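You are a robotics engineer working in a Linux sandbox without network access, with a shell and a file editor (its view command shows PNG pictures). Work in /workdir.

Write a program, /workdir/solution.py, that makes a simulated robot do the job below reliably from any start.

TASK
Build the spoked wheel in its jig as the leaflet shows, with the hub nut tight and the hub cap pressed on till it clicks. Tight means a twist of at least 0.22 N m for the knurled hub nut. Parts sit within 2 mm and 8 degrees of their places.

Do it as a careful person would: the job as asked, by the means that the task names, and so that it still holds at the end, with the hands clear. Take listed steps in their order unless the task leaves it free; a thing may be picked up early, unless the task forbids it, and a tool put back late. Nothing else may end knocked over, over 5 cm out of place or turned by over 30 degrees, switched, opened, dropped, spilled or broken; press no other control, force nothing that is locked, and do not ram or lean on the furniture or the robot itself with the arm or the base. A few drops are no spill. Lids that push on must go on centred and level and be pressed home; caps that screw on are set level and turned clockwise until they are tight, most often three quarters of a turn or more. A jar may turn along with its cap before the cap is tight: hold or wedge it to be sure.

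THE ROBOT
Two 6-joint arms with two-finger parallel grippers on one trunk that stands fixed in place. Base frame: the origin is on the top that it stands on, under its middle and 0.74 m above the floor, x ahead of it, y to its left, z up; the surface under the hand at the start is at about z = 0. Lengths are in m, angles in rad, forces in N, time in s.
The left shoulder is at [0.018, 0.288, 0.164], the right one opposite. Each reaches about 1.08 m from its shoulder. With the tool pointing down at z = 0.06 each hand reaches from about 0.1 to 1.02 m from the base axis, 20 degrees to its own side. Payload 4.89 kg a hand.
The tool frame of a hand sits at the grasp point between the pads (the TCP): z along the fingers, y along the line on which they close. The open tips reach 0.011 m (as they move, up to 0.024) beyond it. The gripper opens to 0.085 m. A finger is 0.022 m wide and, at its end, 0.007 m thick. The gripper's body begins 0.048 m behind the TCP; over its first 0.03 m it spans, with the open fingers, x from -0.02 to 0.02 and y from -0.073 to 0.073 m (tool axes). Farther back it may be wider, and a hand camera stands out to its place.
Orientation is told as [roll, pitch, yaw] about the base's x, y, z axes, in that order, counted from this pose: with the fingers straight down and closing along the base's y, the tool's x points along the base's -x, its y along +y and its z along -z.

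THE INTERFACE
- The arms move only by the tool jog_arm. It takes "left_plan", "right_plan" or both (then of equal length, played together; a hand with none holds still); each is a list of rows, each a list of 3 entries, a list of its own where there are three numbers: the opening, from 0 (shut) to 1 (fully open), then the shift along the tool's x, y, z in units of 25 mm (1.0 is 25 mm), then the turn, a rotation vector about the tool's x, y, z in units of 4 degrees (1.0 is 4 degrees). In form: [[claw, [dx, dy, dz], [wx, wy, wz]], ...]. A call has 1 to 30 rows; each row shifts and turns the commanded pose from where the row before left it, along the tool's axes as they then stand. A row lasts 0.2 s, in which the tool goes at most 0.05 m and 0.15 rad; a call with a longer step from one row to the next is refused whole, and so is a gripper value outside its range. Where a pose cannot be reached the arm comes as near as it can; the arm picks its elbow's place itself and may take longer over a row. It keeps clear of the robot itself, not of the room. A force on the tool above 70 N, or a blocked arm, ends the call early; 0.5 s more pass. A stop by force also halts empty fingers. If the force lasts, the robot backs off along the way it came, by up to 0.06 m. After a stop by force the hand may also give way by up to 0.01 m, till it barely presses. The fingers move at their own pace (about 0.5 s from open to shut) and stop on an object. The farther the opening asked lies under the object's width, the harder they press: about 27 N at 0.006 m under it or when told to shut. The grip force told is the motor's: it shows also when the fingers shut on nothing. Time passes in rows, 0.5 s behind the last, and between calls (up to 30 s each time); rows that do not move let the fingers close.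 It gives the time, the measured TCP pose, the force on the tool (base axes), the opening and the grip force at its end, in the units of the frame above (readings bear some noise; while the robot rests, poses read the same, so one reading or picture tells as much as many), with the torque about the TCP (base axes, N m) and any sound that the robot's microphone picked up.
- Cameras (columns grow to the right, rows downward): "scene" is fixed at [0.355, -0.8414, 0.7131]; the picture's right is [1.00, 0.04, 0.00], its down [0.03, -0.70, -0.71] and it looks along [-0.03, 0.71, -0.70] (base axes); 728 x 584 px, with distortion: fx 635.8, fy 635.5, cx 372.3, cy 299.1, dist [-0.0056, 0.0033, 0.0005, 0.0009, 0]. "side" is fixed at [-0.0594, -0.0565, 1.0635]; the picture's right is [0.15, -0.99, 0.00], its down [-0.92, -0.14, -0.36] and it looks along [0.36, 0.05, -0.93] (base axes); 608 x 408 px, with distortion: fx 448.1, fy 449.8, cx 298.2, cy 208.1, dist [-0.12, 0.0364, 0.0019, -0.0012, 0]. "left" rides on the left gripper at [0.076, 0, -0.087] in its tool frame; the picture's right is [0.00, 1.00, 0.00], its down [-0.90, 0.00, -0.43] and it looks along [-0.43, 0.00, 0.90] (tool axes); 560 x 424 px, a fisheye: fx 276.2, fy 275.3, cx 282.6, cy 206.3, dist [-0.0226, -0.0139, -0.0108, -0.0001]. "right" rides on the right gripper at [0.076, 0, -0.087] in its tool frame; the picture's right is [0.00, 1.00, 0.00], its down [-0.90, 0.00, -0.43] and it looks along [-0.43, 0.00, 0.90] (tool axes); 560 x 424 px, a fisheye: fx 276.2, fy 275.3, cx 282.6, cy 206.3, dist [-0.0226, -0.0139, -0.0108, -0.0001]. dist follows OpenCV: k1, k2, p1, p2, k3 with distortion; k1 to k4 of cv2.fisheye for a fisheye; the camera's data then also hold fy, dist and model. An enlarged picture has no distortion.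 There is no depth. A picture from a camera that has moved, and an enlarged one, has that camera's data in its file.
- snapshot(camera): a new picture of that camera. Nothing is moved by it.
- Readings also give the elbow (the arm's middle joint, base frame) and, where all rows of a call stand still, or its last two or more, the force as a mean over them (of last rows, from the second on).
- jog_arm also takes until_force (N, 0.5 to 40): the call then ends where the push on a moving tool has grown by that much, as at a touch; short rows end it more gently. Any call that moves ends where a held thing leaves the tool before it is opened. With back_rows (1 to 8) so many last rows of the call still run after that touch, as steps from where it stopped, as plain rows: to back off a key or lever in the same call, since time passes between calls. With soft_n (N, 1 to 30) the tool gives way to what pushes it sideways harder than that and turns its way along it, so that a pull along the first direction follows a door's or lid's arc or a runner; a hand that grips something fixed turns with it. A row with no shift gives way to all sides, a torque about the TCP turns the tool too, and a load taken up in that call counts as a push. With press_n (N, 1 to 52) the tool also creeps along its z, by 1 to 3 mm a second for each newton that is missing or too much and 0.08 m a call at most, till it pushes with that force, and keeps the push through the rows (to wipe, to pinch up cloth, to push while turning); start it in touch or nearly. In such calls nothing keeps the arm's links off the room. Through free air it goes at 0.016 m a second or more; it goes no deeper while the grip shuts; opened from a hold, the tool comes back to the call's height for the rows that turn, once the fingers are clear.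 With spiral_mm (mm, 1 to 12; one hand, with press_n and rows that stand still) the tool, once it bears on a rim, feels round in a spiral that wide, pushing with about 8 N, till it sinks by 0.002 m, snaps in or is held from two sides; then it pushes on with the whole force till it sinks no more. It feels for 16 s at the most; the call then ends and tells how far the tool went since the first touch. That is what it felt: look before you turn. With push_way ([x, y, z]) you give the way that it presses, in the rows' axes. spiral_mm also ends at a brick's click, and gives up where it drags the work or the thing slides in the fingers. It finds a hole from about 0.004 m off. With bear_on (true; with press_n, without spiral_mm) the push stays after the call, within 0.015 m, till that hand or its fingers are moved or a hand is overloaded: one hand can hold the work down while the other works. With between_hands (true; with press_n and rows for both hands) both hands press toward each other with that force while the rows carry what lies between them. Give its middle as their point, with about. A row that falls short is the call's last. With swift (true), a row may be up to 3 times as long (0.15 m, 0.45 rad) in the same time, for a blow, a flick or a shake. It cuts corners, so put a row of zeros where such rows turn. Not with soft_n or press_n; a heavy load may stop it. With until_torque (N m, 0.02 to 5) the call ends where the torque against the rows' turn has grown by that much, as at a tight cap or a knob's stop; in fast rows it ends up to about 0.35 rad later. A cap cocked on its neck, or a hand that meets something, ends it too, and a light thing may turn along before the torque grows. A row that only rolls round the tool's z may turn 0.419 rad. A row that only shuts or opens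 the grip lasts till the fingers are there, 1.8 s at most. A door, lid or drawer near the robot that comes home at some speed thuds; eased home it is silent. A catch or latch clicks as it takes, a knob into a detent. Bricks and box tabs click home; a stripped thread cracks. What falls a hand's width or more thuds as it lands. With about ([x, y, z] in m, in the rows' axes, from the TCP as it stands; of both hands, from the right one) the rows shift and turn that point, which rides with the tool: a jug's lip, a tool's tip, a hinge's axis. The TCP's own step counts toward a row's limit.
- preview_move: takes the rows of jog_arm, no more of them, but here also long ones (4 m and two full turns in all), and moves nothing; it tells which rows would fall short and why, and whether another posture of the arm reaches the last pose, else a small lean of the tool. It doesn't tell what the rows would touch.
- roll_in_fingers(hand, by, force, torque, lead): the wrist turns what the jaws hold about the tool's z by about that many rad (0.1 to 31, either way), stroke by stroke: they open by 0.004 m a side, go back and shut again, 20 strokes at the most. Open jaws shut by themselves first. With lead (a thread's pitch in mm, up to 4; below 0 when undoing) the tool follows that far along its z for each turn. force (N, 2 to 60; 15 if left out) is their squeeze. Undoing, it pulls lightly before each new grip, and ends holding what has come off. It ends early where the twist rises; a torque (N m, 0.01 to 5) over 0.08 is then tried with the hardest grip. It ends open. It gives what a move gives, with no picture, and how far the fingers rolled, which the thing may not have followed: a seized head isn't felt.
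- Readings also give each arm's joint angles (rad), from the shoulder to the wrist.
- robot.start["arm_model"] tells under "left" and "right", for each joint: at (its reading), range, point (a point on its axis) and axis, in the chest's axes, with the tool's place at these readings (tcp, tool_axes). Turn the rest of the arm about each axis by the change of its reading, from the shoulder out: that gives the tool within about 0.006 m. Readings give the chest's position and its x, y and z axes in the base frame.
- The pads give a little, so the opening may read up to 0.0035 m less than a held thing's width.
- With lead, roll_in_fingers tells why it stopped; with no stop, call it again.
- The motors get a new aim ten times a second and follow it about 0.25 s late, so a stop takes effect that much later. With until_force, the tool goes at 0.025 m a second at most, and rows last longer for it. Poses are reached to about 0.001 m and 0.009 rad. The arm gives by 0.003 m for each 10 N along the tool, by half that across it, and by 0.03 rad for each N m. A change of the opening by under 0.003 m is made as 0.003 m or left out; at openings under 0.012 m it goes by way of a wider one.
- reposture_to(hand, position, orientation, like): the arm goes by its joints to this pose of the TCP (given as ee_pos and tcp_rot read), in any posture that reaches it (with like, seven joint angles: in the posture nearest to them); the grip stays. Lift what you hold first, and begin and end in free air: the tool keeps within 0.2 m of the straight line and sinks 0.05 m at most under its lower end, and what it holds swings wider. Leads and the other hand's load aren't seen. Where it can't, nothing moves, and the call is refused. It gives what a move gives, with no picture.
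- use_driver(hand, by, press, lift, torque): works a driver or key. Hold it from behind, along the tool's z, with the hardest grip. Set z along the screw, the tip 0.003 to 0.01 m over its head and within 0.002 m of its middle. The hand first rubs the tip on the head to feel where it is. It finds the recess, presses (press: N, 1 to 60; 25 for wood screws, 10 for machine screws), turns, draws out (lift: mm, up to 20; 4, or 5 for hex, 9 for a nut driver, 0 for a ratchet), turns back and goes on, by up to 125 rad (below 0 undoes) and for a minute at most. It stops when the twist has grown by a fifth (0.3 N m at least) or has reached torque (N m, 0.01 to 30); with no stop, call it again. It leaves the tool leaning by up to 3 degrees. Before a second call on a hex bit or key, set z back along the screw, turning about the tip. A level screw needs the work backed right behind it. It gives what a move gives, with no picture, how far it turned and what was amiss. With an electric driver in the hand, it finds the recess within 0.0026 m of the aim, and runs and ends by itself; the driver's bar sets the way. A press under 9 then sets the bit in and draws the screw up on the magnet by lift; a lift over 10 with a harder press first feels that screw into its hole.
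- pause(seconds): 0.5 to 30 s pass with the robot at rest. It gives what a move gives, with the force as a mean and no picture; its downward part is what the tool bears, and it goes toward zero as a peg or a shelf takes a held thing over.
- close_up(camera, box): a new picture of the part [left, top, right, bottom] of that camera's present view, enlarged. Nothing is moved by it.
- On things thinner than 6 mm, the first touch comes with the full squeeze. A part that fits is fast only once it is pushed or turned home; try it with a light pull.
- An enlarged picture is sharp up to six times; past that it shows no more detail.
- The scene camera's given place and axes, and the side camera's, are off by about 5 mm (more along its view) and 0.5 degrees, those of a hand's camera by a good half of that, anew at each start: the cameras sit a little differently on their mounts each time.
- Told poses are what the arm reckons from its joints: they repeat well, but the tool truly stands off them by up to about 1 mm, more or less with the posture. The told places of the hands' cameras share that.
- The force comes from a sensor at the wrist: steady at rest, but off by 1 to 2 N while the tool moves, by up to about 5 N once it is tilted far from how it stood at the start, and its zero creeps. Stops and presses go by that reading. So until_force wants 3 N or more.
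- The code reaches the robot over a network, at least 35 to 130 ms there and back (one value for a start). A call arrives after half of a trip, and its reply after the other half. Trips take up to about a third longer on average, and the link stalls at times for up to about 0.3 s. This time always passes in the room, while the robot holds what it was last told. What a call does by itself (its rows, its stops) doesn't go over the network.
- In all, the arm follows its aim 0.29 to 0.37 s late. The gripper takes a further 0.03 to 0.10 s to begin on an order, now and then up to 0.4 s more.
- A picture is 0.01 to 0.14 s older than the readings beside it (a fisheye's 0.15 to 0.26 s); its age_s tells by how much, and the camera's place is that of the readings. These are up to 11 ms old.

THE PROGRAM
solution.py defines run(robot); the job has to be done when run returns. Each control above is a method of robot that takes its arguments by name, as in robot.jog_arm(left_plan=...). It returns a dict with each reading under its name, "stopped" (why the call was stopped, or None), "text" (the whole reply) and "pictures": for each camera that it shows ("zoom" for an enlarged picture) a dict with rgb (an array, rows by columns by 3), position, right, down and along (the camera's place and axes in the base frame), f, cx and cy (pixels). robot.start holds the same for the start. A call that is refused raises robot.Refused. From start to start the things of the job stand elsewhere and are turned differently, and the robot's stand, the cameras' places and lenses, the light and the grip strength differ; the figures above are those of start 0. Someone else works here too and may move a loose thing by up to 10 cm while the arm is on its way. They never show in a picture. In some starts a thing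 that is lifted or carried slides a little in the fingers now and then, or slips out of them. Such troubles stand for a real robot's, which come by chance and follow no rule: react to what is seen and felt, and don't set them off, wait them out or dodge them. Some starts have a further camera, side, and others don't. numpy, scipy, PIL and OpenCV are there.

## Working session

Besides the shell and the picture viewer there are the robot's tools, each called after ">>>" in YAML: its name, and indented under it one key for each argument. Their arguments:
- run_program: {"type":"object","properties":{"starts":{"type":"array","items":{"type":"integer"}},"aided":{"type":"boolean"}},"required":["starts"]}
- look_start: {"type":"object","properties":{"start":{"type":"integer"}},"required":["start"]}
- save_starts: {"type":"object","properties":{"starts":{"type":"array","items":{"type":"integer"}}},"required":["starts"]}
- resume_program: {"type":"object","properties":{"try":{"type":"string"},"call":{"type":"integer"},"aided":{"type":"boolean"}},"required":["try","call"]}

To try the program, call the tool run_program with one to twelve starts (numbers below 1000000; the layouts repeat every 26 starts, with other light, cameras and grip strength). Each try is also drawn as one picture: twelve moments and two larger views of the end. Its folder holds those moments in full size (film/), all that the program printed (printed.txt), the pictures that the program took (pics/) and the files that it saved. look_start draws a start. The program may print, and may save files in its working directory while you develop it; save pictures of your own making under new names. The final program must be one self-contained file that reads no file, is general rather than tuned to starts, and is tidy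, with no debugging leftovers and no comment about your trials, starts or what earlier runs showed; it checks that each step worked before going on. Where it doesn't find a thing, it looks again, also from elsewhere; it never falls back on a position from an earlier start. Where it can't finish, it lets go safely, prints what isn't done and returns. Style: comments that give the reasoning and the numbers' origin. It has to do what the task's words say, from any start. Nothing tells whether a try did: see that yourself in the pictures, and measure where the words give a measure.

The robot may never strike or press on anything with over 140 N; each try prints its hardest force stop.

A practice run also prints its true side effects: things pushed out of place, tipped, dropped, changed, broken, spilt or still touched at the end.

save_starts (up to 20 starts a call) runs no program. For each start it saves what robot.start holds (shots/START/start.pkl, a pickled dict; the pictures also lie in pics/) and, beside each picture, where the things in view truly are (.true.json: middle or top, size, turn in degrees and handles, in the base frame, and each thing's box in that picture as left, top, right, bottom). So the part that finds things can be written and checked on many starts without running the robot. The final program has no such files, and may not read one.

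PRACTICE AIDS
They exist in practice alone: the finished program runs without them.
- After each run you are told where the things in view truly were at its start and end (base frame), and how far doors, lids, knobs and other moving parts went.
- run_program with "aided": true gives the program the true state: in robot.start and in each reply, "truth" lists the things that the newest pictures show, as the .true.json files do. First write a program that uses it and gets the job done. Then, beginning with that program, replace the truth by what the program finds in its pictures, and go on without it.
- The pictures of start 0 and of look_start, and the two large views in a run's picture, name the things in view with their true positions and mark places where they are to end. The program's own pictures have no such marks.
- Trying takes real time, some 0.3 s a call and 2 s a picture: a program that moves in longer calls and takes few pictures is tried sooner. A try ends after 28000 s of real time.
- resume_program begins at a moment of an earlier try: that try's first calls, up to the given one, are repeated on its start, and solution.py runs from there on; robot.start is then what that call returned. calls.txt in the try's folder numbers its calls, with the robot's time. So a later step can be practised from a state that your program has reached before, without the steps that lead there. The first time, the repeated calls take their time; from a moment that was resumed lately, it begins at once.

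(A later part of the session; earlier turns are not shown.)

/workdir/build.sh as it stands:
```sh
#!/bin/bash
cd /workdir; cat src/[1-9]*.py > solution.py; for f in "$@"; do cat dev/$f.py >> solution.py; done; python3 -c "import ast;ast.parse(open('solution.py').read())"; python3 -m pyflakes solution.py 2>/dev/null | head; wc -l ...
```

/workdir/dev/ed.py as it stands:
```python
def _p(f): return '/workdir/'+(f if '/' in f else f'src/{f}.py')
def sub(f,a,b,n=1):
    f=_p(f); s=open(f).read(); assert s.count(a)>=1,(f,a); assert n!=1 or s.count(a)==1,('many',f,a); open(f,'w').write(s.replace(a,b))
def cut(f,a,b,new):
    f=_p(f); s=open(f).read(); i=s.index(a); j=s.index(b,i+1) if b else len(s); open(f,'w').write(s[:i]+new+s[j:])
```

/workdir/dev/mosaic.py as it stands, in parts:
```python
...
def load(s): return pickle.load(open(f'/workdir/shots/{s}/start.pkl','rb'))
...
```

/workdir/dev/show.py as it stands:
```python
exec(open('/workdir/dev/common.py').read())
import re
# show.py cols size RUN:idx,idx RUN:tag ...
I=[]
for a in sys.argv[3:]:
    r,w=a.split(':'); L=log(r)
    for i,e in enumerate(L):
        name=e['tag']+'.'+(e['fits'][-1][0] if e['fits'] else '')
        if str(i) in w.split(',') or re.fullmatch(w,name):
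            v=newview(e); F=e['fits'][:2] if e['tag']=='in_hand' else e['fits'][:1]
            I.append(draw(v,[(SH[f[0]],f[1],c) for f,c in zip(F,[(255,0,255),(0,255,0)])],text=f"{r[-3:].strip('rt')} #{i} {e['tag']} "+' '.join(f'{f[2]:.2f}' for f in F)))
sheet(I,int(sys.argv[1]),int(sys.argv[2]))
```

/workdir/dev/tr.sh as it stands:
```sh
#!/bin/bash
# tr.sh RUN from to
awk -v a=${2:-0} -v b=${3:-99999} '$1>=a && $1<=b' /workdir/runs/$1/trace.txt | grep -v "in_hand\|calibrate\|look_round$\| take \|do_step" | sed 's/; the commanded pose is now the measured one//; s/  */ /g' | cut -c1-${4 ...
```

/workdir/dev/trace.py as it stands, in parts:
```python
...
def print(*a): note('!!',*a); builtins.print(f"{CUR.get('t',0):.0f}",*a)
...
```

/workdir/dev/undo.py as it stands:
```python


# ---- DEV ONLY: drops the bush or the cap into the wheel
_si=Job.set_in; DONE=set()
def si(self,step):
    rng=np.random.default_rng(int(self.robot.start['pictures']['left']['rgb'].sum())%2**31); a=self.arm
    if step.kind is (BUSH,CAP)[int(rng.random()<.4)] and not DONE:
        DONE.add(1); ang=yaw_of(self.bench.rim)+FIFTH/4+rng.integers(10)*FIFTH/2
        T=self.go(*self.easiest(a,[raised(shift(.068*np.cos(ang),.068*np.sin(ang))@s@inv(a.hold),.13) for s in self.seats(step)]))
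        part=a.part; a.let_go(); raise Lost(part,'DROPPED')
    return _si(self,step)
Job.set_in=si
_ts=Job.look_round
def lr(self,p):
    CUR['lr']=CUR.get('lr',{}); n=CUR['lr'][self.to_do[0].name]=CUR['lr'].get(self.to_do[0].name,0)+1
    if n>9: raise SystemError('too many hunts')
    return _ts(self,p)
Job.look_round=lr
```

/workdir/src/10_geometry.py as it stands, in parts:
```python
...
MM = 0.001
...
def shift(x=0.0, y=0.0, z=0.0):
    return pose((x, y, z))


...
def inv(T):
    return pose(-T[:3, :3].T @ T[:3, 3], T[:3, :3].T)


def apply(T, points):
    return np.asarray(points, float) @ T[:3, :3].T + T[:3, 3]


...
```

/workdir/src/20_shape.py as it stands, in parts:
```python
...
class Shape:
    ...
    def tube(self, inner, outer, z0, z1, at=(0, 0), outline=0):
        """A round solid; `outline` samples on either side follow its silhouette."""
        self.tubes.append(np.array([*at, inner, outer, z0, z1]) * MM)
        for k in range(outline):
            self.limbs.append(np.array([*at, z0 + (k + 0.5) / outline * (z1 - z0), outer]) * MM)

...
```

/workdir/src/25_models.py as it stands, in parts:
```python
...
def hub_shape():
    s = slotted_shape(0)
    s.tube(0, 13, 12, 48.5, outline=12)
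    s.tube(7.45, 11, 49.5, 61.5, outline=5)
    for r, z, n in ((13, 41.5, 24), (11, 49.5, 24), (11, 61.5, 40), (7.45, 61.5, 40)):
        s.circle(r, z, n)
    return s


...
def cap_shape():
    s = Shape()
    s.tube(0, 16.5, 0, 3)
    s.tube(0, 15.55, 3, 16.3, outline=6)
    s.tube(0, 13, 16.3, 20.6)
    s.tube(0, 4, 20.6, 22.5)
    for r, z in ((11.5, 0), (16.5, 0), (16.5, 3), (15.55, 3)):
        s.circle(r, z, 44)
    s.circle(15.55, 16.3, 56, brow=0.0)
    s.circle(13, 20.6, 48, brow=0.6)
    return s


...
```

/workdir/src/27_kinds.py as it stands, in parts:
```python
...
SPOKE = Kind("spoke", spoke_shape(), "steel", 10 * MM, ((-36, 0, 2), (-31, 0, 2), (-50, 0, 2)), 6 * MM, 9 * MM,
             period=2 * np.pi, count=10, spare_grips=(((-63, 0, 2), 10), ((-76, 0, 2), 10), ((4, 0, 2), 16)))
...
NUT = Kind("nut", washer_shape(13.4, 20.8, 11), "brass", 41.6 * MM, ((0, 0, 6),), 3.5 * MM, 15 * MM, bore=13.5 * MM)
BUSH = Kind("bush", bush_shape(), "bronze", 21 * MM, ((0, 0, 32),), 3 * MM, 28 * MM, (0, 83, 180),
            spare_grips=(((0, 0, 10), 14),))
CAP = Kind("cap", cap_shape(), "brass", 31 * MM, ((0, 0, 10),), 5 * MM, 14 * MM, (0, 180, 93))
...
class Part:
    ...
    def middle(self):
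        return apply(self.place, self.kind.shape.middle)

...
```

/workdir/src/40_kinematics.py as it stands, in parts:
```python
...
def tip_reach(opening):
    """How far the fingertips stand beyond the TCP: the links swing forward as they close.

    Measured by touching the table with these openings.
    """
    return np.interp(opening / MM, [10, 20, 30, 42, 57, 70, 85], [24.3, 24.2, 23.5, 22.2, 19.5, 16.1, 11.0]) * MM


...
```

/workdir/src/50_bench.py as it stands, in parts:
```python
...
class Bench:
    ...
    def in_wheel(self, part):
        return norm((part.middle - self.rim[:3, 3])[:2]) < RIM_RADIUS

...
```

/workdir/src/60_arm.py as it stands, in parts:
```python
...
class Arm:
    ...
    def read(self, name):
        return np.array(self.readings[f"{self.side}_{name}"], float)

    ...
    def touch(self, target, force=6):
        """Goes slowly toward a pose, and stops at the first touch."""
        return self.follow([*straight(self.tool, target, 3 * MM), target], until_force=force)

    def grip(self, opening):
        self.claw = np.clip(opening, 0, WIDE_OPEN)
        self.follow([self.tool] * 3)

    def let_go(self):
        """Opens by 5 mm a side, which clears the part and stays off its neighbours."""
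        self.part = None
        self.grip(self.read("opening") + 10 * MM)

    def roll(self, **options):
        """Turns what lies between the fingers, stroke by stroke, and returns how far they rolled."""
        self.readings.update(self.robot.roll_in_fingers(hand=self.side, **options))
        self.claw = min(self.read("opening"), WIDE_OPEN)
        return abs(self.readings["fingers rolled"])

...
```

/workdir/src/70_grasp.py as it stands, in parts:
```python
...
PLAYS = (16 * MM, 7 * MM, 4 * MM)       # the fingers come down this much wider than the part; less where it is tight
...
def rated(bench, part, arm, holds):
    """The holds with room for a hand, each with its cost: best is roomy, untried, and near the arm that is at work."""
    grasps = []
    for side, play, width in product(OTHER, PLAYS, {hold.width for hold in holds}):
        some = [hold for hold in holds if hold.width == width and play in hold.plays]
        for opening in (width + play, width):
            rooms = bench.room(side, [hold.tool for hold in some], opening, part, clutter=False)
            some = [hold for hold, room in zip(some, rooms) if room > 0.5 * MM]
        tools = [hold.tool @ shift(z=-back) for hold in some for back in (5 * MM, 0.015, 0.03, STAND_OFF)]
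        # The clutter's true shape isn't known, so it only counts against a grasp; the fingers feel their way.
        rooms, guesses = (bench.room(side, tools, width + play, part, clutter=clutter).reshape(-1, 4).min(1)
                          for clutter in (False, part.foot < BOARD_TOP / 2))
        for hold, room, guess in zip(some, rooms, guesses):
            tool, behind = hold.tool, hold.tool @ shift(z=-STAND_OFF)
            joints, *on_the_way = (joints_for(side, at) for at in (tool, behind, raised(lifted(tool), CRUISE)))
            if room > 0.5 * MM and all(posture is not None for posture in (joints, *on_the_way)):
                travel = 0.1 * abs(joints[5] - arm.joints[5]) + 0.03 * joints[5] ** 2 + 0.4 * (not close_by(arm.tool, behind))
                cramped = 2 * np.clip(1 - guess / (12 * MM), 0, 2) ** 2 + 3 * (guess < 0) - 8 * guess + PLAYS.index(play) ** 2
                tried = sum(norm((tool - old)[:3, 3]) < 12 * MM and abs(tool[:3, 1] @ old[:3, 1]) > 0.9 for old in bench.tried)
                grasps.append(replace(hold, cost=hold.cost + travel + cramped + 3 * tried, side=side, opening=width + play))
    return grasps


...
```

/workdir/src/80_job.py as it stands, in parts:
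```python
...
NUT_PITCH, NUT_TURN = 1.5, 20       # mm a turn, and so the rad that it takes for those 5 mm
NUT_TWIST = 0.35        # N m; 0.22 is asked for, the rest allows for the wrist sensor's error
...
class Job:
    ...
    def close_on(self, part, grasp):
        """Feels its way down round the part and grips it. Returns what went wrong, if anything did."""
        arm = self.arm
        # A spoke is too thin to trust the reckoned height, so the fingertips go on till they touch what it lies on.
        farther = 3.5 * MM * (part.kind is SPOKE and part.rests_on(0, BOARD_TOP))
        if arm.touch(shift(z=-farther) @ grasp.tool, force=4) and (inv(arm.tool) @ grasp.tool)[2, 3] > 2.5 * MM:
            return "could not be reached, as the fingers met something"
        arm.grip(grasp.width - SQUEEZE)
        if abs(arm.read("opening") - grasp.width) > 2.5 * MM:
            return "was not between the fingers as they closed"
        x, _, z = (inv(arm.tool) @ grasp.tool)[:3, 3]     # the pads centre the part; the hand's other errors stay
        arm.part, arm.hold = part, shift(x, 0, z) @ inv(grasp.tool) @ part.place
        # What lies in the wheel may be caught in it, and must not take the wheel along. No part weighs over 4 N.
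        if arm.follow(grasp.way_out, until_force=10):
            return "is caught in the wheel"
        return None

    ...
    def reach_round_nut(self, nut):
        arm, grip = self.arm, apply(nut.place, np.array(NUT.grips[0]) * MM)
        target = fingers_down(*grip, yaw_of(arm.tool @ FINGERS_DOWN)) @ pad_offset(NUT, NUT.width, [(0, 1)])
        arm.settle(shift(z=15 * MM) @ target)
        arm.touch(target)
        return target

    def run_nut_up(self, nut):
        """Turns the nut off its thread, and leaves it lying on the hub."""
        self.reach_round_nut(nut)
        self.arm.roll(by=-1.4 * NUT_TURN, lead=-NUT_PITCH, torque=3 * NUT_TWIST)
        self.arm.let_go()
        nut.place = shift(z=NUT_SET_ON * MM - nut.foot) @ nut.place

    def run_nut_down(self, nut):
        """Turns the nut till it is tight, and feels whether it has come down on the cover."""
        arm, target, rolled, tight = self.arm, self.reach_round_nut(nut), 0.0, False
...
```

```bash
cd /workdir && dev/tr.sh 029_start1 280 780 200 | grep -v "unseated\|#.*look_at" | head -60
```

```text
 282.4 touch False [-0.6 0. 0. ] F [ 0. -0.4 0.8]
 286.0 * jog_arm 153 {} | stopped in row 4 (right hand): the held thing left the tool | None [232.5 207.1 140.2] [-0.5, 0.2, -0.2] [-0.01, -0.07, 0.01] 0.0019
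 286.0 !! lower spoke 4: the spoke slipped out of the fingers
 286.0 look_round 
 296.9 strays #39 [233. 207.3 20. ] gone [] new ['spoke [248.4 210.3 21.2] yaw 45 tilt 3'] [0.99, 0.99, 0.99, 0.47] 37s 0.14
 343.5 touch True [ 0.5 -0. 5.2] F [-0.4 -0.7 0.6]
 343.5 close_on could not be reached, as the fingers met something op 0.0258 0.01 0.026000000000000002 None tips in part [-35.5 -0.1 1.2]
 346.3 !! lower spoke 4: the spoke could not be reached, as the fingers met something
 346.3 look_round 
 357.8 strays #47 [248.1 209.9 20. ] gone [] new ['spoke [248.3 210.3 21.7] yaw 45 tilt 4'] [0.99, 0.99, 0.99, 0.53] 38s 0.14
 404.4 touch True [-0.3 0.2 4.9] F [-0.1 -0.2 0.6]
 404.4 close_on could not be reached, as the fingers met something op 0.0258 0.01 0.026000000000000002 None tips in part [-50.3 0.6 0.8]
 407.3 !! lower spoke 4: the spoke could not be reached, as the fingers met something
 407.3 look_round 
 418.9 strays #55 [248.1 209.7 20. ] gone [] new ['spoke [248.5 210.4 21.4] yaw 45 tilt 3'] [0.99, 0.99, 0.99, 0.99] 39s 0.14
 464.1 touch True [-0.4 -0.1 4.9] F [-0.9 -0.8 1.2]
 464.1 close_on could not be reached, as the fingers met something op 0.0258 0.01 0.026000000000000002 None tips in part [-36.4 0.5 0.9]
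 467.0 !! lower spoke 4: the spoke could not be reached, as the fingers met something
 467.0 look_round 
 478.5 strays #63 [248.1 209.8 20. ] gone [] new ['spoke [248.3 210.4 21.5] yaw 45 tilt 4'] [0.99, 0.99, 0.99, 0.99] 40s 0.14
 536.3 touch True [ 0.7 -1.1 5.2] F [-0.4 0.3 1.1]
 536.3 close_on could not be reached, as the fingers met something op 0.0255 0.01 0.026000000000000002 None tips in part [-50.3 -0.9 1.2]
 539.2 !! lower spoke 4: the spoke could not be reached, as the fingers met something
 539.2 look_round 
 551.0 strays #71 [248.1 210. 20. ] gone [] new ['spoke [248.3 210.4 21.5] yaw 45 tilt 4'] [0.99, 0.99, 0.99, 0.99] 40s 0.14
 608.8 touch True [0.4 0.5 2.9] F [-1. -0.7 1.1]
 608.8 close_on could not be reached, as the fingers met something op 0.0319 0.016 0.032 (np.float64(-0.012832727160627666), 0) tips in part [ 4.6 -0. -0. ]
 611.6 !! lower spoke 4: the spoke could not be reached, as the fingers met something
 611.6 look_round 
 622.2 strays #79 [248.6 210.9 20. ] gone [] new ['spoke [248.3 210.1 21.2] yaw 45 tilt 1'] [0.99, 0.99, 0.99, 0.99] 42s 0.14
 678.9 touch False [-0.1 0.5 -0.2] F [ 0.7 -0.6 -0.8]
 682.0 took right [257.7 219.9 41.7] yaw 44.7 tilt 37.2 (np.float64(0.6421652451676563), 0) cost 5.3 op 0.0099 26.1
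 682.0 set_down
 689.6 touch True [ 0. -0. 14.9] F [-1.6 0. 0. ]
 706.3 touch False [0.5 0.4 1.4] F [-1.4 -0.6 2.6]
 709.4 took right [370.9 398.3 25.8] yaw 119.7 tilt 0.0 None cost -0.4 op 0.0099 25.3
 711.0 * jog_arm 328 {} | stopped in row 5 (right hand): the held thing left the tool | thud [405.4 316.7 145.6] [-0.8, 0.1, 0.1] [-0.01, -0.12, 0.01] 0.0027
 711.0 !! lower spoke 4: the spoke slipped out of the fingers
 711.0 look_round 
 722.8 strays #88 [405.4 316.5 20. ] gone [] new ['spoke [361.5 368.4 2. ] yaw -80 tilt 0'] [1.03, 1.02, 1.02, 1.02] 34s 0.14
 767.0 touch True [0.5 0. 1.5] F [-1. 0.2 1.5]
 770.0 took right [361.1 368.7 25.8] yaw 100.2 tilt 0.0 None cost -0.4 op 0.0099 25.8
 773.6 inhand [-0. 0.2 -0.9] [ 0. 0. -0.1]
 778.7 touch True [-0.2 0.5 4.4] F [-1. 0.4 0.5]
 778.7 seated [227.9 -91.3 27.9] yaw -143.8 tilt 0.2 short 1.4
```

```bash
cd /workdir && python3 dev/show.py 3 460 029_start1:39,44,45
```

```text
(no output)
```

View /workdir/view/s.jpg

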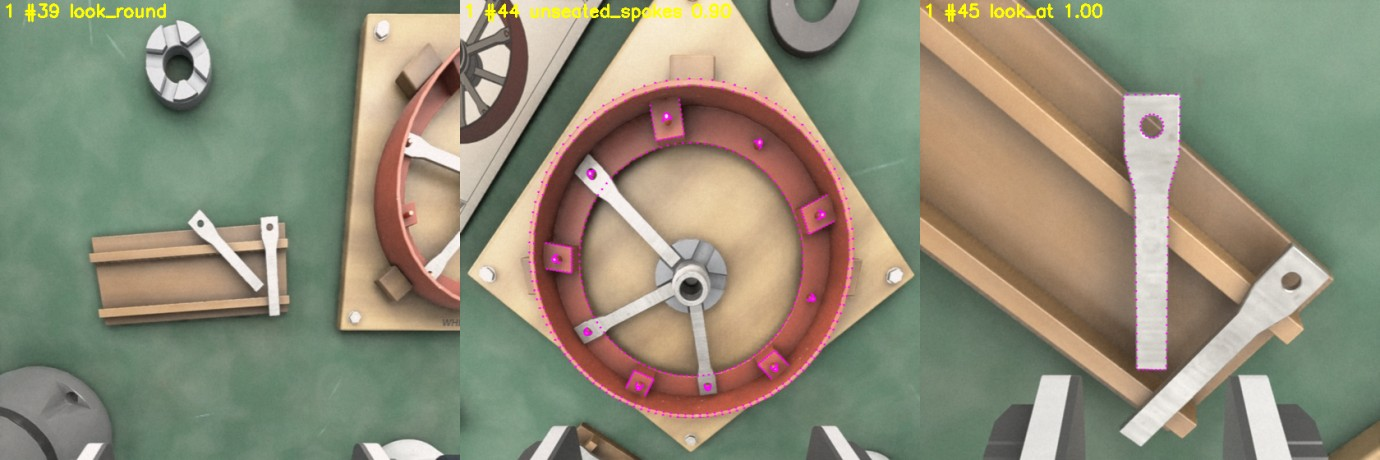

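```bash
cd /workdir && cat > /tmp/e25.py <<'EOF'
exec(open('dev/ed.py').read())
sub('80_job','''        if arm.touch(shift(z=-farther) @ grasp.tool, force=4) and (inv(arm.tool) @ grasp.tool)[2, 3] > 2.5 * MM:
            return "could not be reached, as the fingers met something"
''','''        if arm.touch(shift(z=-farther) @ grasp.tool, force=4) and (inv(arm.tool) @ grasp.tool)[2, 3] > 2.5 * MM:
            # Stopped by what bears a spoke, they can still grip it if they are past half its thickness.
            x, _, z = apply(inv(arm.tool) @ part.place, part.kind.shape.core).T
            if part.kind is not SPOKE or z[np.argsort(np.abs(x))[:6]].mean() > tip_reach(grasp.width):
                return "could not be reached, as the fingers met something"
''')
sub('70_grasp','''                cramped = 2 * np.clip(1 - guess / (12 * MM), 0, 2) ** 2 + 3 * (guess < 0) - 8 * guess + PLAYS.index(play) ** 2
''','''                cramped = 2 * np.clip(1 - guess / (12 * MM), 0, 2) ** 2 + 3 * (guess < 0) - 8 * guess
                cramped += (PLAYS.index(play) - bool(bench.tried)) ** 2
''')
sub('dev/undo.py',"(BUSH,CAP)[int(rng.random()<.4)]","(BUSH,CAP)[int(self.robot.start['right_ee_pos'][0]*1e4)%2]")
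EOF
python3 /tmp/e25.py; cat >> dev/undo.py <<'EOF'
_ch=Job.choose
def ch(self,part,step=None):
    if part.kind in(BUSH,CAP) and DONE and not part.built and self.bench.in_wheel(part) and part.middle[2]<.06 and len(self.done)>10: return iter(())
    return _ch(self,part,step)
Job.choose=ch
EOF
./build.sh trace undo; python3 - <<'EOF'
import pickle,glob
for n in range(26):
    try: print(n,int(pickle.load(open(f'/workdir/shots/{n}/start.pkl','rb'))['right_ee_pos'][0]*1e4)%2,end='; ')
    except Exception as e: pass
EOF
```

```text
2270 solution.py
0 0; 1 1; 2 0; 3 0; 4 1; 5 0; 6 0; 7 1; 8 1; 9 0; 10 0; 11 0; 12 0; 13 1; 14 0; 15 0; 16 1; 17 0; 18 1; 19 0; 20 1; 21 1; 23 0; 24 1; 25 1; 
```

>>> run_program:
  starts: [3,16]
  aided: true

```text
start 3: the program ran to its end; ended at 1440 s after 701 calls; force stops 0; side effects: none; picture: runs/030_start3/film.png
truly, at the start (base frame, m): wheel hub middle [0.409, 0.386, 0.031], turned -97.0 degrees; slotted hub ring middle [0.289, 0.215, 0.008], turned -69.0 degrees; hub cover middle [0.548, -0.385, 0.005], turned 59.0 degrees; steel spoke middle [0.166, 0.3, 0.022], turned 9.0 degrees; steel spoke middle [0.173, 0.261, 0.022], turned 9.0 degrees; steel spoke middle [0.179, 0.223, 0.022], turned 11.0 degrees; steel spoke middle [0.186, 0.184, 0.022], turned 12.0 degrees; steel spoke middle [0.193, 0.146, 0.022], turned 11.0 degrees; steel spoke middle [0.249, -0.212, 0.022], turned -14.0 degrees; steel spoke middle [0.239, -0.249, 0.022], turned -16.0 degrees; steel spoke middle [0.229, -0.287, 0.022], turned -17.0 degrees; steel spoke middle [0.218, -0.324, 0.022], turned -16.0 degrees; steel spoke middle [0.208, -0.362, 0.022], turned -14.0 degrees; flanged axle bush middle [0.407, -0.354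, 0.018], turned 110.0 degrees; knurled hub nut middle [0.561, -0.275, 0.006], turned -69.0 degrees; domed hub cap middle [0.344, -0.242, 0.012], turned 147.0 degrees
truly, at the end (base frame, m): wheel hub middle [0.306, -0.035, 0.046], turned -159.0 degrees; slotted hub ring middle [0.306, -0.035, 0.04], turned -51.0 degrees; hub cover middle [0.306, -0.034, 0.053], turned 106.0 degrees; steel spoke middle [0.258, -0.071, 0.029], turned -144.0 degrees; steel spoke middle [0.355, 0.001, 0.046], turned 35.0 degrees; steel spoke middle [0.326, -0.093, 0.029], turned -72.0 degrees; steel spoke middle [0.257, 0.0, 0.029], turned 143.0 degrees; steel spoke middle [0.324, 0.023, 0.029], turned 71.0 degrees; steel spoke middle [0.367, -0.034, 0.029], turned -1.0 degrees; steel spoke middle [0.287, 0.022, 0.046], turned 107.0 degrees; steel spoke middle [0.246, -0.036, 0.046], turned 179.0 degrees; steel spoke middle [0.355, -0.07, 0.046], turned -37.0 degrees; steel spoke middle [0.288, -0.093, 0.046], turned -108.0 degrees; flanged axle bush middle [0.306, 0.033, 0.033], turned -177.0 degrees; knurled hub nut middle [0.306, -0.035, 0.066], turned 60.0 degrees; domed hub cap middle [0.344, -0.242, 0.012], turned 147.0 degrees
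740 bush: the bush DROPPED
954 nut: the nut is caught in the wheel
1013 nut: the nut is caught in the wheel
1074 nut: the nut is caught in the wheel
1135 nut: the nut is caught in the wheel
1194 nut: the nut is caught in the wheel
1254 nut: the nut is caught in the wheel
1312 nut: the nut is caught in the wheel
1374 nut: the nut is caught in the wheel
1435 nut: the nut is caught in the wheel
1440 Not done: nut, bush, cap
1440 END left 3 cpu 421 refusals 0

start 16: the program ran to its end; ended at 1011 s after 601 calls; force stops 0; side effects: none; picture: runs/030_start16/film.png
truly, at the start (base frame, m): wheel hub middle [0.329, 0.398, 0.031], turned 93.0 degrees; slotted hub ring middle [0.368, 0.196, 0.008], turned -64.0 degrees; hub cover middle [0.359, -0.233, 0.005], turned 59.0 degrees; steel spoke middle [0.255, 0.289, 0.022], turned -12.0 degrees; steel spoke middle [0.248, 0.251, 0.022], turned -12.0 degrees; steel spoke middle [0.241, 0.212, 0.022], turned -10.0 degrees; steel spoke middle [0.233, 0.174, 0.022], turned -9.0 degrees; steel spoke middle [0.226, 0.136, 0.022], turned -11.0 degrees; steel spoke middle [0.2, -0.215, 0.022], turned 12.0 degrees; steel spoke middle [0.208, -0.254, 0.022], turned 10.0 degrees; steel spoke middle [0.215, -0.292, 0.022], turned 9.0 degrees; steel spoke middle [0.222, -0.331, 0.022], turned 10.0 degrees; steel spoke middle [0.229, -0.369, 0.022], turned 12.0 degrees; flanged axle bush middle [0.584, -0.268, 0.018], turned -111.0 degrees; knurled hub nut middle [0.322, -0.391, 0.006], turned 168.0 degrees; domed hub cap middle [0.457, -0.268, 0.012], turned -156.0 degrees
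truly, at the end (base frame, m): wheel hub middle [0.306, -0.035, 0.046], turned 54.0 degrees; slotted hub ring middle [0.306, -0.035, 0.04], turned -54.0 degrees; hub cover middle [0.306, -0.035, 0.052], turned 58.0 degrees; steel spoke middle [0.367, -0.034, 0.029], turned 0.0 degrees; steel spoke middle [0.258, -0.07, 0.029], turned -144.0 degrees; steel spoke middle [0.325, -0.091, 0.029], turned -72.0 degrees; steel spoke middle [0.324, 0.024, 0.029], turned 73.0 degrees; steel spoke middle [0.257, 0.001, 0.029], turned 144.0 degrees; steel spoke middle [0.355, 0.001, 0.046], turned 37.0 degrees; steel spoke middle [0.288, 0.023, 0.046], turned 108.0 degrees; steel spoke middle [0.287, -0.092, 0.046], turned -107.0 degrees; steel spoke middle [0.355, -0.07, 0.046], turned -35.0 degrees; steel spoke middle [0.246, -0.034, 0.046], turned -180.0 degrees; flanged axle bush middle [0.306, -0.034, 0.067], turned -90.0 degrees; knurled hub nut middle [0.306, -0.035, 0.062], turned 170.0 degrees; domed hub cap middle [0.343, 0.008, 0.031], turned -122.0 degrees
783 cap: the cap DROPPED
827 bush: the bush is not where it was seen
1011 too many hunts
1011 END left 2 cpu 210 refusals 0
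```

```bash
cd /workdir && dev/tr.sh 030_start3 620 960 260 | grep "roll\|run_nut\|caught\|look_at NUT\|look_at nut" | head -20; echo; dev/tr.sh 030_start16 783 900 220 | head -30
```

```text
 654.4 * roll_in_fingers 382 {'hand': 'right', 'by': 12, 'lead': 1.5, 'torque': 0.35} | None | None 12.008 [306. -35.6 85. ] [-0.5, 0.1, 0.7] [-0.01, -0.07, 0.04] 0.0621
 692.6 * roll_in_fingers 383 {'hand': 'right', 'by': 12, 'lead': 1.5, 'torque': 0.35} | the twist at the wrist rose to the torque asked for | None 6.283 [305.8 -34.8 84.4] [-0.3, 0.3, 0.2] [-0.04, -0.03, 0.03] 0.0624
 823.7 run_nut_up nut [306.7 -34.9 56.5] yaw 45.0 tilt 0.0
 893.8 * roll_in_fingers 444 {'hand': 'right', 'by': -28.0, 'lead': -1.5, 'torque': 1.0499999999999998} | None | None -14.312 [306.2 -35.6 86.1] [-0.4, -0.5, 0.0] [0.07, -0.06, 0.02] 0.0621
 933.9 #93 look_at nut [306. -34.9 61.3] yaw 45.0 tilt 0.0 sup 0.77 
 933.9 #93 look_at nut [306. -34.9 61.3] yaw 45.0 tilt 0.0 sup 0.77 
 933.9 #93 look_at nut [305.9 -35. 61.3] yaw 45.0 tilt 0.6 sup 0.75 
 951.1 close_on is caught in the wheel op 0.0417 0.041600000000000005 0.057600000000000005 None tips in part [0.3 0. 2.9]
 954.2 !! nut: the nut is caught in the wheel

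 793.6 strays #90 [345.1 22.2 20. ] gone [] new ['cap [340.1 10.6 30.7] yaw -38 tilt 86'] [0.82, 0.8, 0.78, 0.77] 26s 0.14
 826.8 #95 look_at bush [306.1 -33.5 48.5] yaw 22.8 tilt 0.0 sup 0.94 
 826.8 #95 look_at bush [306.1 -33.6 48.5] yaw 22.8 tilt 0.0 sup 0.96 
 826.8 #95 look_at bush [306.4 -33.4 48.8] yaw 22.8 tilt 0.6 sup 0.97 
 826.8 !! bush: the bush is not where it was seen
 826.8 look_round 
 836.9 strays #97 [306.1 -33.1 20. ] gone [] new [] [0.0, 0.0, 0.0, 0.0] 6s 0.14
 836.9 parts 15 
 836.9 survey
 868.2 parts 15 
 868.2 look_round 
 890.3 strays #108 [306.6 -34.5 20. ] gone [] new [] [0.0, 0.0, 0.0, 0.0] 6s 0.14
 890.3 parts 15 
 890.3 look_round 
```

```bash
cd /workdir && cat > /tmp/e26.py <<'EOF'
exec(open('dev/ed.py').read())
sub('25_models','s.tube(0, 13, 12, 48.5, outline=12)','s.tube(7.45, 13, 12, 48.5, outline=12)')
sub('25_models','s.tube(0, 16.5, 0, 3)','s.tube(11.5, 16.5, 0, 3)')
sub('25_models','s.tube(0, 15.55, 3, 16.3, outline=6)','s.tube(11.5, 15.55, 3, 16.3, outline=6)')
sub('80_job','''        self.reach_round_nut(nut)
        self.arm.roll(by=-1.4 * NUT_TURN, lead=-NUT_PITCH, torque=3 * NUT_TWIST)
        self.arm.let_go()
''','''        self.reach_round_nut(nut)
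        for _ in range(3):
            self.arm.roll(by=-NUT_TURN / 2, lead=-NUT_PITCH, torque=3 * NUT_TWIST)
            if self.arm.read("opening") < NUT.width + 2 * MM:       # the fingers end shut on what has come off
                break
        self.arm.grip(NUT.width + 12 * MM)
''')
EOF
python3 /tmp/e26.py; ./build.sh trace undo
```

```text
2273 solution.py
```

>>> run_program:
  starts: [3,16]
  aided: true

```text
start 3: the program ran to its end; ended at 1641 s after 768 calls; force stops 0; side effects: none; picture: runs/031_start3/film.png
truly, at the start (base frame, m): wheel hub middle [0.409, 0.386, 0.031], turned -97.0 degrees; slotted hub ring middle [0.289, 0.215, 0.008], turned -69.0 degrees; hub cover middle [0.548, -0.385, 0.005], turned 59.0 degrees; steel spoke middle [0.166, 0.3, 0.022], turned 9.0 degrees; steel spoke middle [0.173, 0.261, 0.022], turned 9.0 degrees; steel spoke middle [0.179, 0.223, 0.022], turned 11.0 degrees; steel spoke middle [0.186, 0.184, 0.022], turned 12.0 degrees; steel spoke middle [0.193, 0.146, 0.022], turned 11.0 degrees; steel spoke middle [0.249, -0.212, 0.022], turned -14.0 degrees; steel spoke middle [0.239, -0.249, 0.022], turned -16.0 degrees; steel spoke middle [0.229, -0.287, 0.022], turned -17.0 degrees; steel spoke middle [0.218, -0.324, 0.022], turned -16.0 degrees; steel spoke middle [0.208, -0.362, 0.022], turned -14.0 degrees; flanged axle bush middle [0.407, -0.354, 0.018], turned 110.0 degrees; knurled hub nut middle [0.561, -0.275, 0.006], turned -69.0 degrees; domed hub cap middle [0.344, -0.242, 0.012], turned 147.0 degrees
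truly, at the end (base frame, m): wheel hub middle [0.306, -0.035, 0.046], turned -162.0 degrees; slotted hub ring middle [0.306, -0.036, 0.04], turned -54.0 degrees; hub cover middle [0.306, -0.035, 0.052], turned 104.0 degrees; steel spoke middle [0.257, -0.071, 0.029], turned -145.0 degrees; steel spoke middle [0.356, 0.0, 0.046], turned 36.0 degrees; steel spoke middle [0.324, -0.093, 0.029], turned -72.0 degrees; steel spoke middle [0.258, 0.0, 0.029], turned 143.0 degrees; steel spoke middle [0.325, 0.022, 0.029], turned 72.0 degrees; steel spoke middle [0.367, -0.036, 0.029], turned 0.0 degrees; steel spoke middle [0.288, 0.022, 0.046], turned 108.0 degrees; steel spoke middle [0.246, -0.035, 0.046], turned 180.0 degrees; steel spoke middle [0.287, -0.093, 0.046], turned -108.0 degrees; steel spoke middle [0.355, -0.072, 0.046], turned -36.0 degrees; flanged axle bush middle [0.307, -0.035, 0.067], turned 165.0 degrees; knurled hub nut middle [0.306, -0.035, 0.062], turned 25.0 degrees; domed hub cap middle [0.306, -0.035, 0.081], turned 169.0 degrees
741 bush: the bush DROPPED
1008 nut: the nut is caught in the wheel
1641 The wheel is built, the nut is tight and the cap has clicked.
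1641 END left 0 cpu 232 refusals 0

start 16: the program ran to its end; ended at 3717 s after 1770 calls; force stops 0; side effects: none; picture: runs/031_start16/film.png
truly, at the start (base frame, m): wheel hub middle [0.329, 0.398, 0.031], turned 93.0 degrees; slotted hub ring middle [0.368, 0.196, 0.008], turned -64.0 degrees; hub cover middle [0.359, -0.233, 0.005], turned 59.0 degrees; steel spoke middle [0.255, 0.289, 0.022], turned -12.0 degrees; steel spoke middle [0.248, 0.251, 0.022], turned -12.0 degrees; steel spoke middle [0.241, 0.212, 0.022], turned -10.0 degrees; steel spoke middle [0.233, 0.174, 0.022], turned -9.0 degrees; steel spoke middle [0.226, 0.136, 0.022], turned -11.0 degrees; steel spoke middle [0.2, -0.215, 0.022], turned 12.0 degrees; steel spoke middle [0.208, -0.254, 0.022], turned 10.0 degrees; steel spoke middle [0.215, -0.292, 0.022], turned 9.0 degrees; steel spoke middle [0.222, -0.331, 0.022], turned 10.0 degrees; steel spoke middle [0.229, -0.369, 0.022], turned 12.0 degrees; flanged axle bush middle [0.584, -0.268, 0.018], turned -111.0 degrees; knurled hub nut middle [0.322, -0.391, 0.006], turned 168.0 degrees; domed hub cap middle [0.457, -0.268, 0.012], turned -156.0 degrees
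truly, at the end (base frame, m): wheel hub middle [0.306, -0.034, 0.046], turned 61.0 degrees; slotted hub ring middle [0.12, 0.15, 0.008], turned -30.0 degrees; hub cover middle [0.469, -0.324, 0.005], turned 32.0 degrees; steel spoke middle [0.495, -0.449, 0.002], turned -59.0 degrees; steel spoke middle [0.32, 0.025, 0.029], turned 76.0 degrees; steel spoke middle [0.322, -0.223, 0.002], turned 122.0 degrees; steel spoke middle [0.12, -0.077, 0.002], turned -29.0 degrees; steel spoke middle [0.365, -0.028, 0.029], turned 5.0 degrees; steel spoke middle [0.519, 0.323, 0.002], turned 31.0 degrees; steel spoke middle [0.343, 0.399, 0.002], turned 31.0 degrees; steel spoke middle [0.119, 0.275, 0.002], turned 0.0 degrees; steel spoke middle [0.395, -0.451, 0.002], turned -120.0 degrees; steel spoke middle [0.595, -0.375, 0.002], turned 90.0 degrees; flanged axle bush middle [0.37, 0.172, 0.018], turned -86.0 degrees; knurled hub nut middle [0.395, 0.274, 0.006], turned 101.0 degrees; domed hub cap middle [0.344, 0.009, 0.031], turned -122.0 degrees
803 cap: the cap DROPPED
1535 lower spoke 2: the spoke was not between the fingers as they closed
1686 lower spoke 1: the spoke is caught in the wheel
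1752 lower spoke 1: the spoke is caught in the wheel
1818 lower spoke 1: the spoke is caught in the wheel
1900 lower spoke 1: the spoke is caught in the wheel
1980 lower spoke 1: the spoke is caught in the wheel
2062 lower spoke 1: the spoke is caught in the wheel
2444 lower spoke 1: the spoke lies askew in its seat
2543 lower spoke 1: the spoke seems to lie where no hand can get at it
3253 lower spoke 1: the spoke is caught in the wheel
3537 lower spoke 1: the spoke was not between the fingers as they closed
3717 lower spoke 1: the spoke is caught in the wheel
3717 too many hunts
3717 END left 14 cpu 1510 refusals 5
```

```bash
cd /workdir && dev/tr.sh 031_start3 820 1100 230 | grep "roll\|caught\|took\|strays" | head; dev/tr.sh 031_start16 800 1760 230 | grep "roll\|close_on\|strays\|took" | cut -c1-190; python3 - <<'EOF'
import pickle
L=pickle.load(open('/workdir/runs/031_start16/log.pkl','rb'))
print([(i,e['tag'][:6],round(e['t'])) for i,e in enumerate(L) if 1380<e['t']<1700])
EOF
```

```text
 868.6 * roll_in_fingers 442 {'hand': 'right', 'by': -10.0, 'lead': -1.5, 'torque': 1.0499999999999998} | None | None -10.001 [305.8 -34.6 84.8] [0.2, -0.5, 0.1] [0.07, 0.05, 0.01] 0.0621
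 918.8 * roll_in_fingers 443 {'hand': 'right', 'by': -10.0, 'lead': -1.5, 'torque': 1.0499999999999998} | None | None -10.001 [306. -35. 89.5] [0.1, 0.4, 0.2] [-0.04, 0.03, 0.01] 0.0621
 951.4 * roll_in_fingers 444 {'hand': 'right', 'by': -10.0, 'lead': -1.5, 'torque': 1.0499999999999998} | it has come off its thread and is still held | None -6.981 [305.2 -35. 96.4] [0.1, 0.4, -1.0] [-0.06, 0.04, 0.02] 0.0417
1004.8 close_on is caught in the wheel op 0.042 0.041600000000000005 0.057600000000000005 None tips in part [ 0.5 -0. 3. ]
1007.8 !! nut: the nut is caught in the wheel
1018.4 strays #93 [306. -35. 20.] gone [] new ['nut [306.1 -35.1 67.7] yaw -0 tilt 1'] [0.94, 0.94, 0.68, 0.05] 7s 0.14
1055.8 took right [305.7 -35. 87. ] yaw 90.0 tilt 0.6 None cost -0.1 op 0.042 28.9
1099.3 took right [306.1 -35.5 68.8] yaw 89.8 tilt 0.3 None cost 0.1 op 0.0559 24.3
 813.7 strays #90 [345.1 22.3 20. ] gone [] new [] [0.61, 0.57, 0.56, 0.56] 29s 0.14
 853.3 strays #96 [342.2 12.3 36. ] gone [] new ['cap [342.3 10.6 30.9] yaw 154 tilt 97'] [0.88, 0.88, 0.87, 0.86] 27s 0.04
 902.5 took right [304.9 -33.4 101.9] yaw 82.5 tilt 0.5 None cost -0.1 op 0.0209 36.1
1027.2 * roll_in_fingers 506 {'hand': 'right', 'by': -10.0, 'lead': -1.5, 'torque': 1.0499999999999998} | None | None -10.001 [305.9 -34.7 85.2] [-0.6, -0.5, -1.2] [0.1, -0.1, -0.05] 0.0616
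1077.4 * roll_in_fingers 507 {'hand': 'right', 'by': -10.0, 'lead': -1.5, 'torque': 1.0499999999999998} | None | None -10.001 [305.8 -34.9 88.4] [-0.4, -0.3, -1.1] [0.08, -0.05, -0.04] 0.062
1109.8 * roll_in_fingers 508 {'hand': 'right', 'by': -10.0, 'lead': -1.5, 'torque': 1.0499999999999998} | it has come off its thread and is still held | None -6.981 [305.2 -35.2 95.4] [-0.4,
1163.2 took right [305.9 -33.9 85.8] yaw 37.5 tilt 0.4 None cost -0.1 op 0.041 36.2
1206.4 took right [306.5 -34.1 68.6] yaw 30.1 tilt 1.5 None cost 0.0 op 0.0559 36.7
1255.5 took right [362.8 9.2 69. ] yaw 36.5 tilt 25.8 (np.float64(0.4666995241527676), 0) cost 6.0 op 0.0099 28.7
1301.0 took right [285.1 23.8 63.4] yaw 107.9 tilt 0.2 None cost -0.1 op 0.0099 25.3
1341.4 took right [354.9 -68.8 63.3] yaw 145.1 tilt 0.3 None cost -0.0 op 0.0099 23.8
1383.9 took right [244.3 -36.6 63.4] yaw -179.1 tilt 0.4 None cost 0.0 op 0.0099 22.9
1437.7 took right [289.2 -92.3 63.3] yaw 74.4 tilt 0.7 None cost -0.1 op 0.0099 24.1
1487.4 took right [305. -34.3 53.2] yaw 84.0 tilt 0.1 None cost -0.1 op 0.0551 36.5
1531.7 close_on was not between the fingers as they closed op 0.0015 0.01 0.014 (np.float64(0.45266617132684495), 0) tips in part [-35.2 1.2 8.9]
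1545.1 strays #121 [322. 23.6 20. ] gone [] new ['spoke [323.9 22.4 28.2] yaw 73 tilt 1'] [0.91, 0.91, 0.91, 0.56] 66s 0.14
1605.5 took right [367.5 -32.8 46.8] yaw 1.1 tilt 0.2 None cost -0.1 op 0.0099 24.5
1648.6 took right [256.6 -1.4 46.7] yaw -33.4 tilt 0.3 None cost -0.0 op 0.0099 28.6
1682.7 close_on is caught in the wheel op 0.0099 0.01 0.017 None tips in part [-36. -0. -3.4]
1695.2 strays #133 [328.3 -92.8 20. ] gone [] new ['spoke [327.9 -91.8 29.2] yaw -70 tilt 3'] [0.89, 0.88, 0.76, 0.33] 57s 0.14
1748.7 close_on is caught in the wheel op 0.0099 0.01 0.017 None tips in part [-50. -0. -3.6]
[(113, 'unseat', 1412), (114, 'look_a', 1424), (115, 'unseat', 1450), (116, 'look_a', 1469), (117, 'unseat', 1499), (118, 'look_a', 1512), (119, 'look_a', 1520), (120, 'look_r', 1538), (121, 'look_r', 1538), (122, 'look_r', 1541), (123, 'look_r', 1541), (124, 'look_r', 1545), (125, 'look_r', 1545), (126, 'unseat', 1578), (127, 'look_a', 1592), (128, 'unseat', 1622), (129, 'look_a', 1634), (130, 'unseat', 1660), (131, 'look_a', 1671), (132, 'look_r', 1689), (133, 'look_r', 1689), (134, 'look_r', 1692), (135, 'look_r', 1692), (136, 'look_r', 1695), (137, 'look_r', 1695)]
```

```bash
cd /workdir && python3 dev/show.py 3 440 031_start16:96,117,119,128,130,133
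```

```text
(no output)
```

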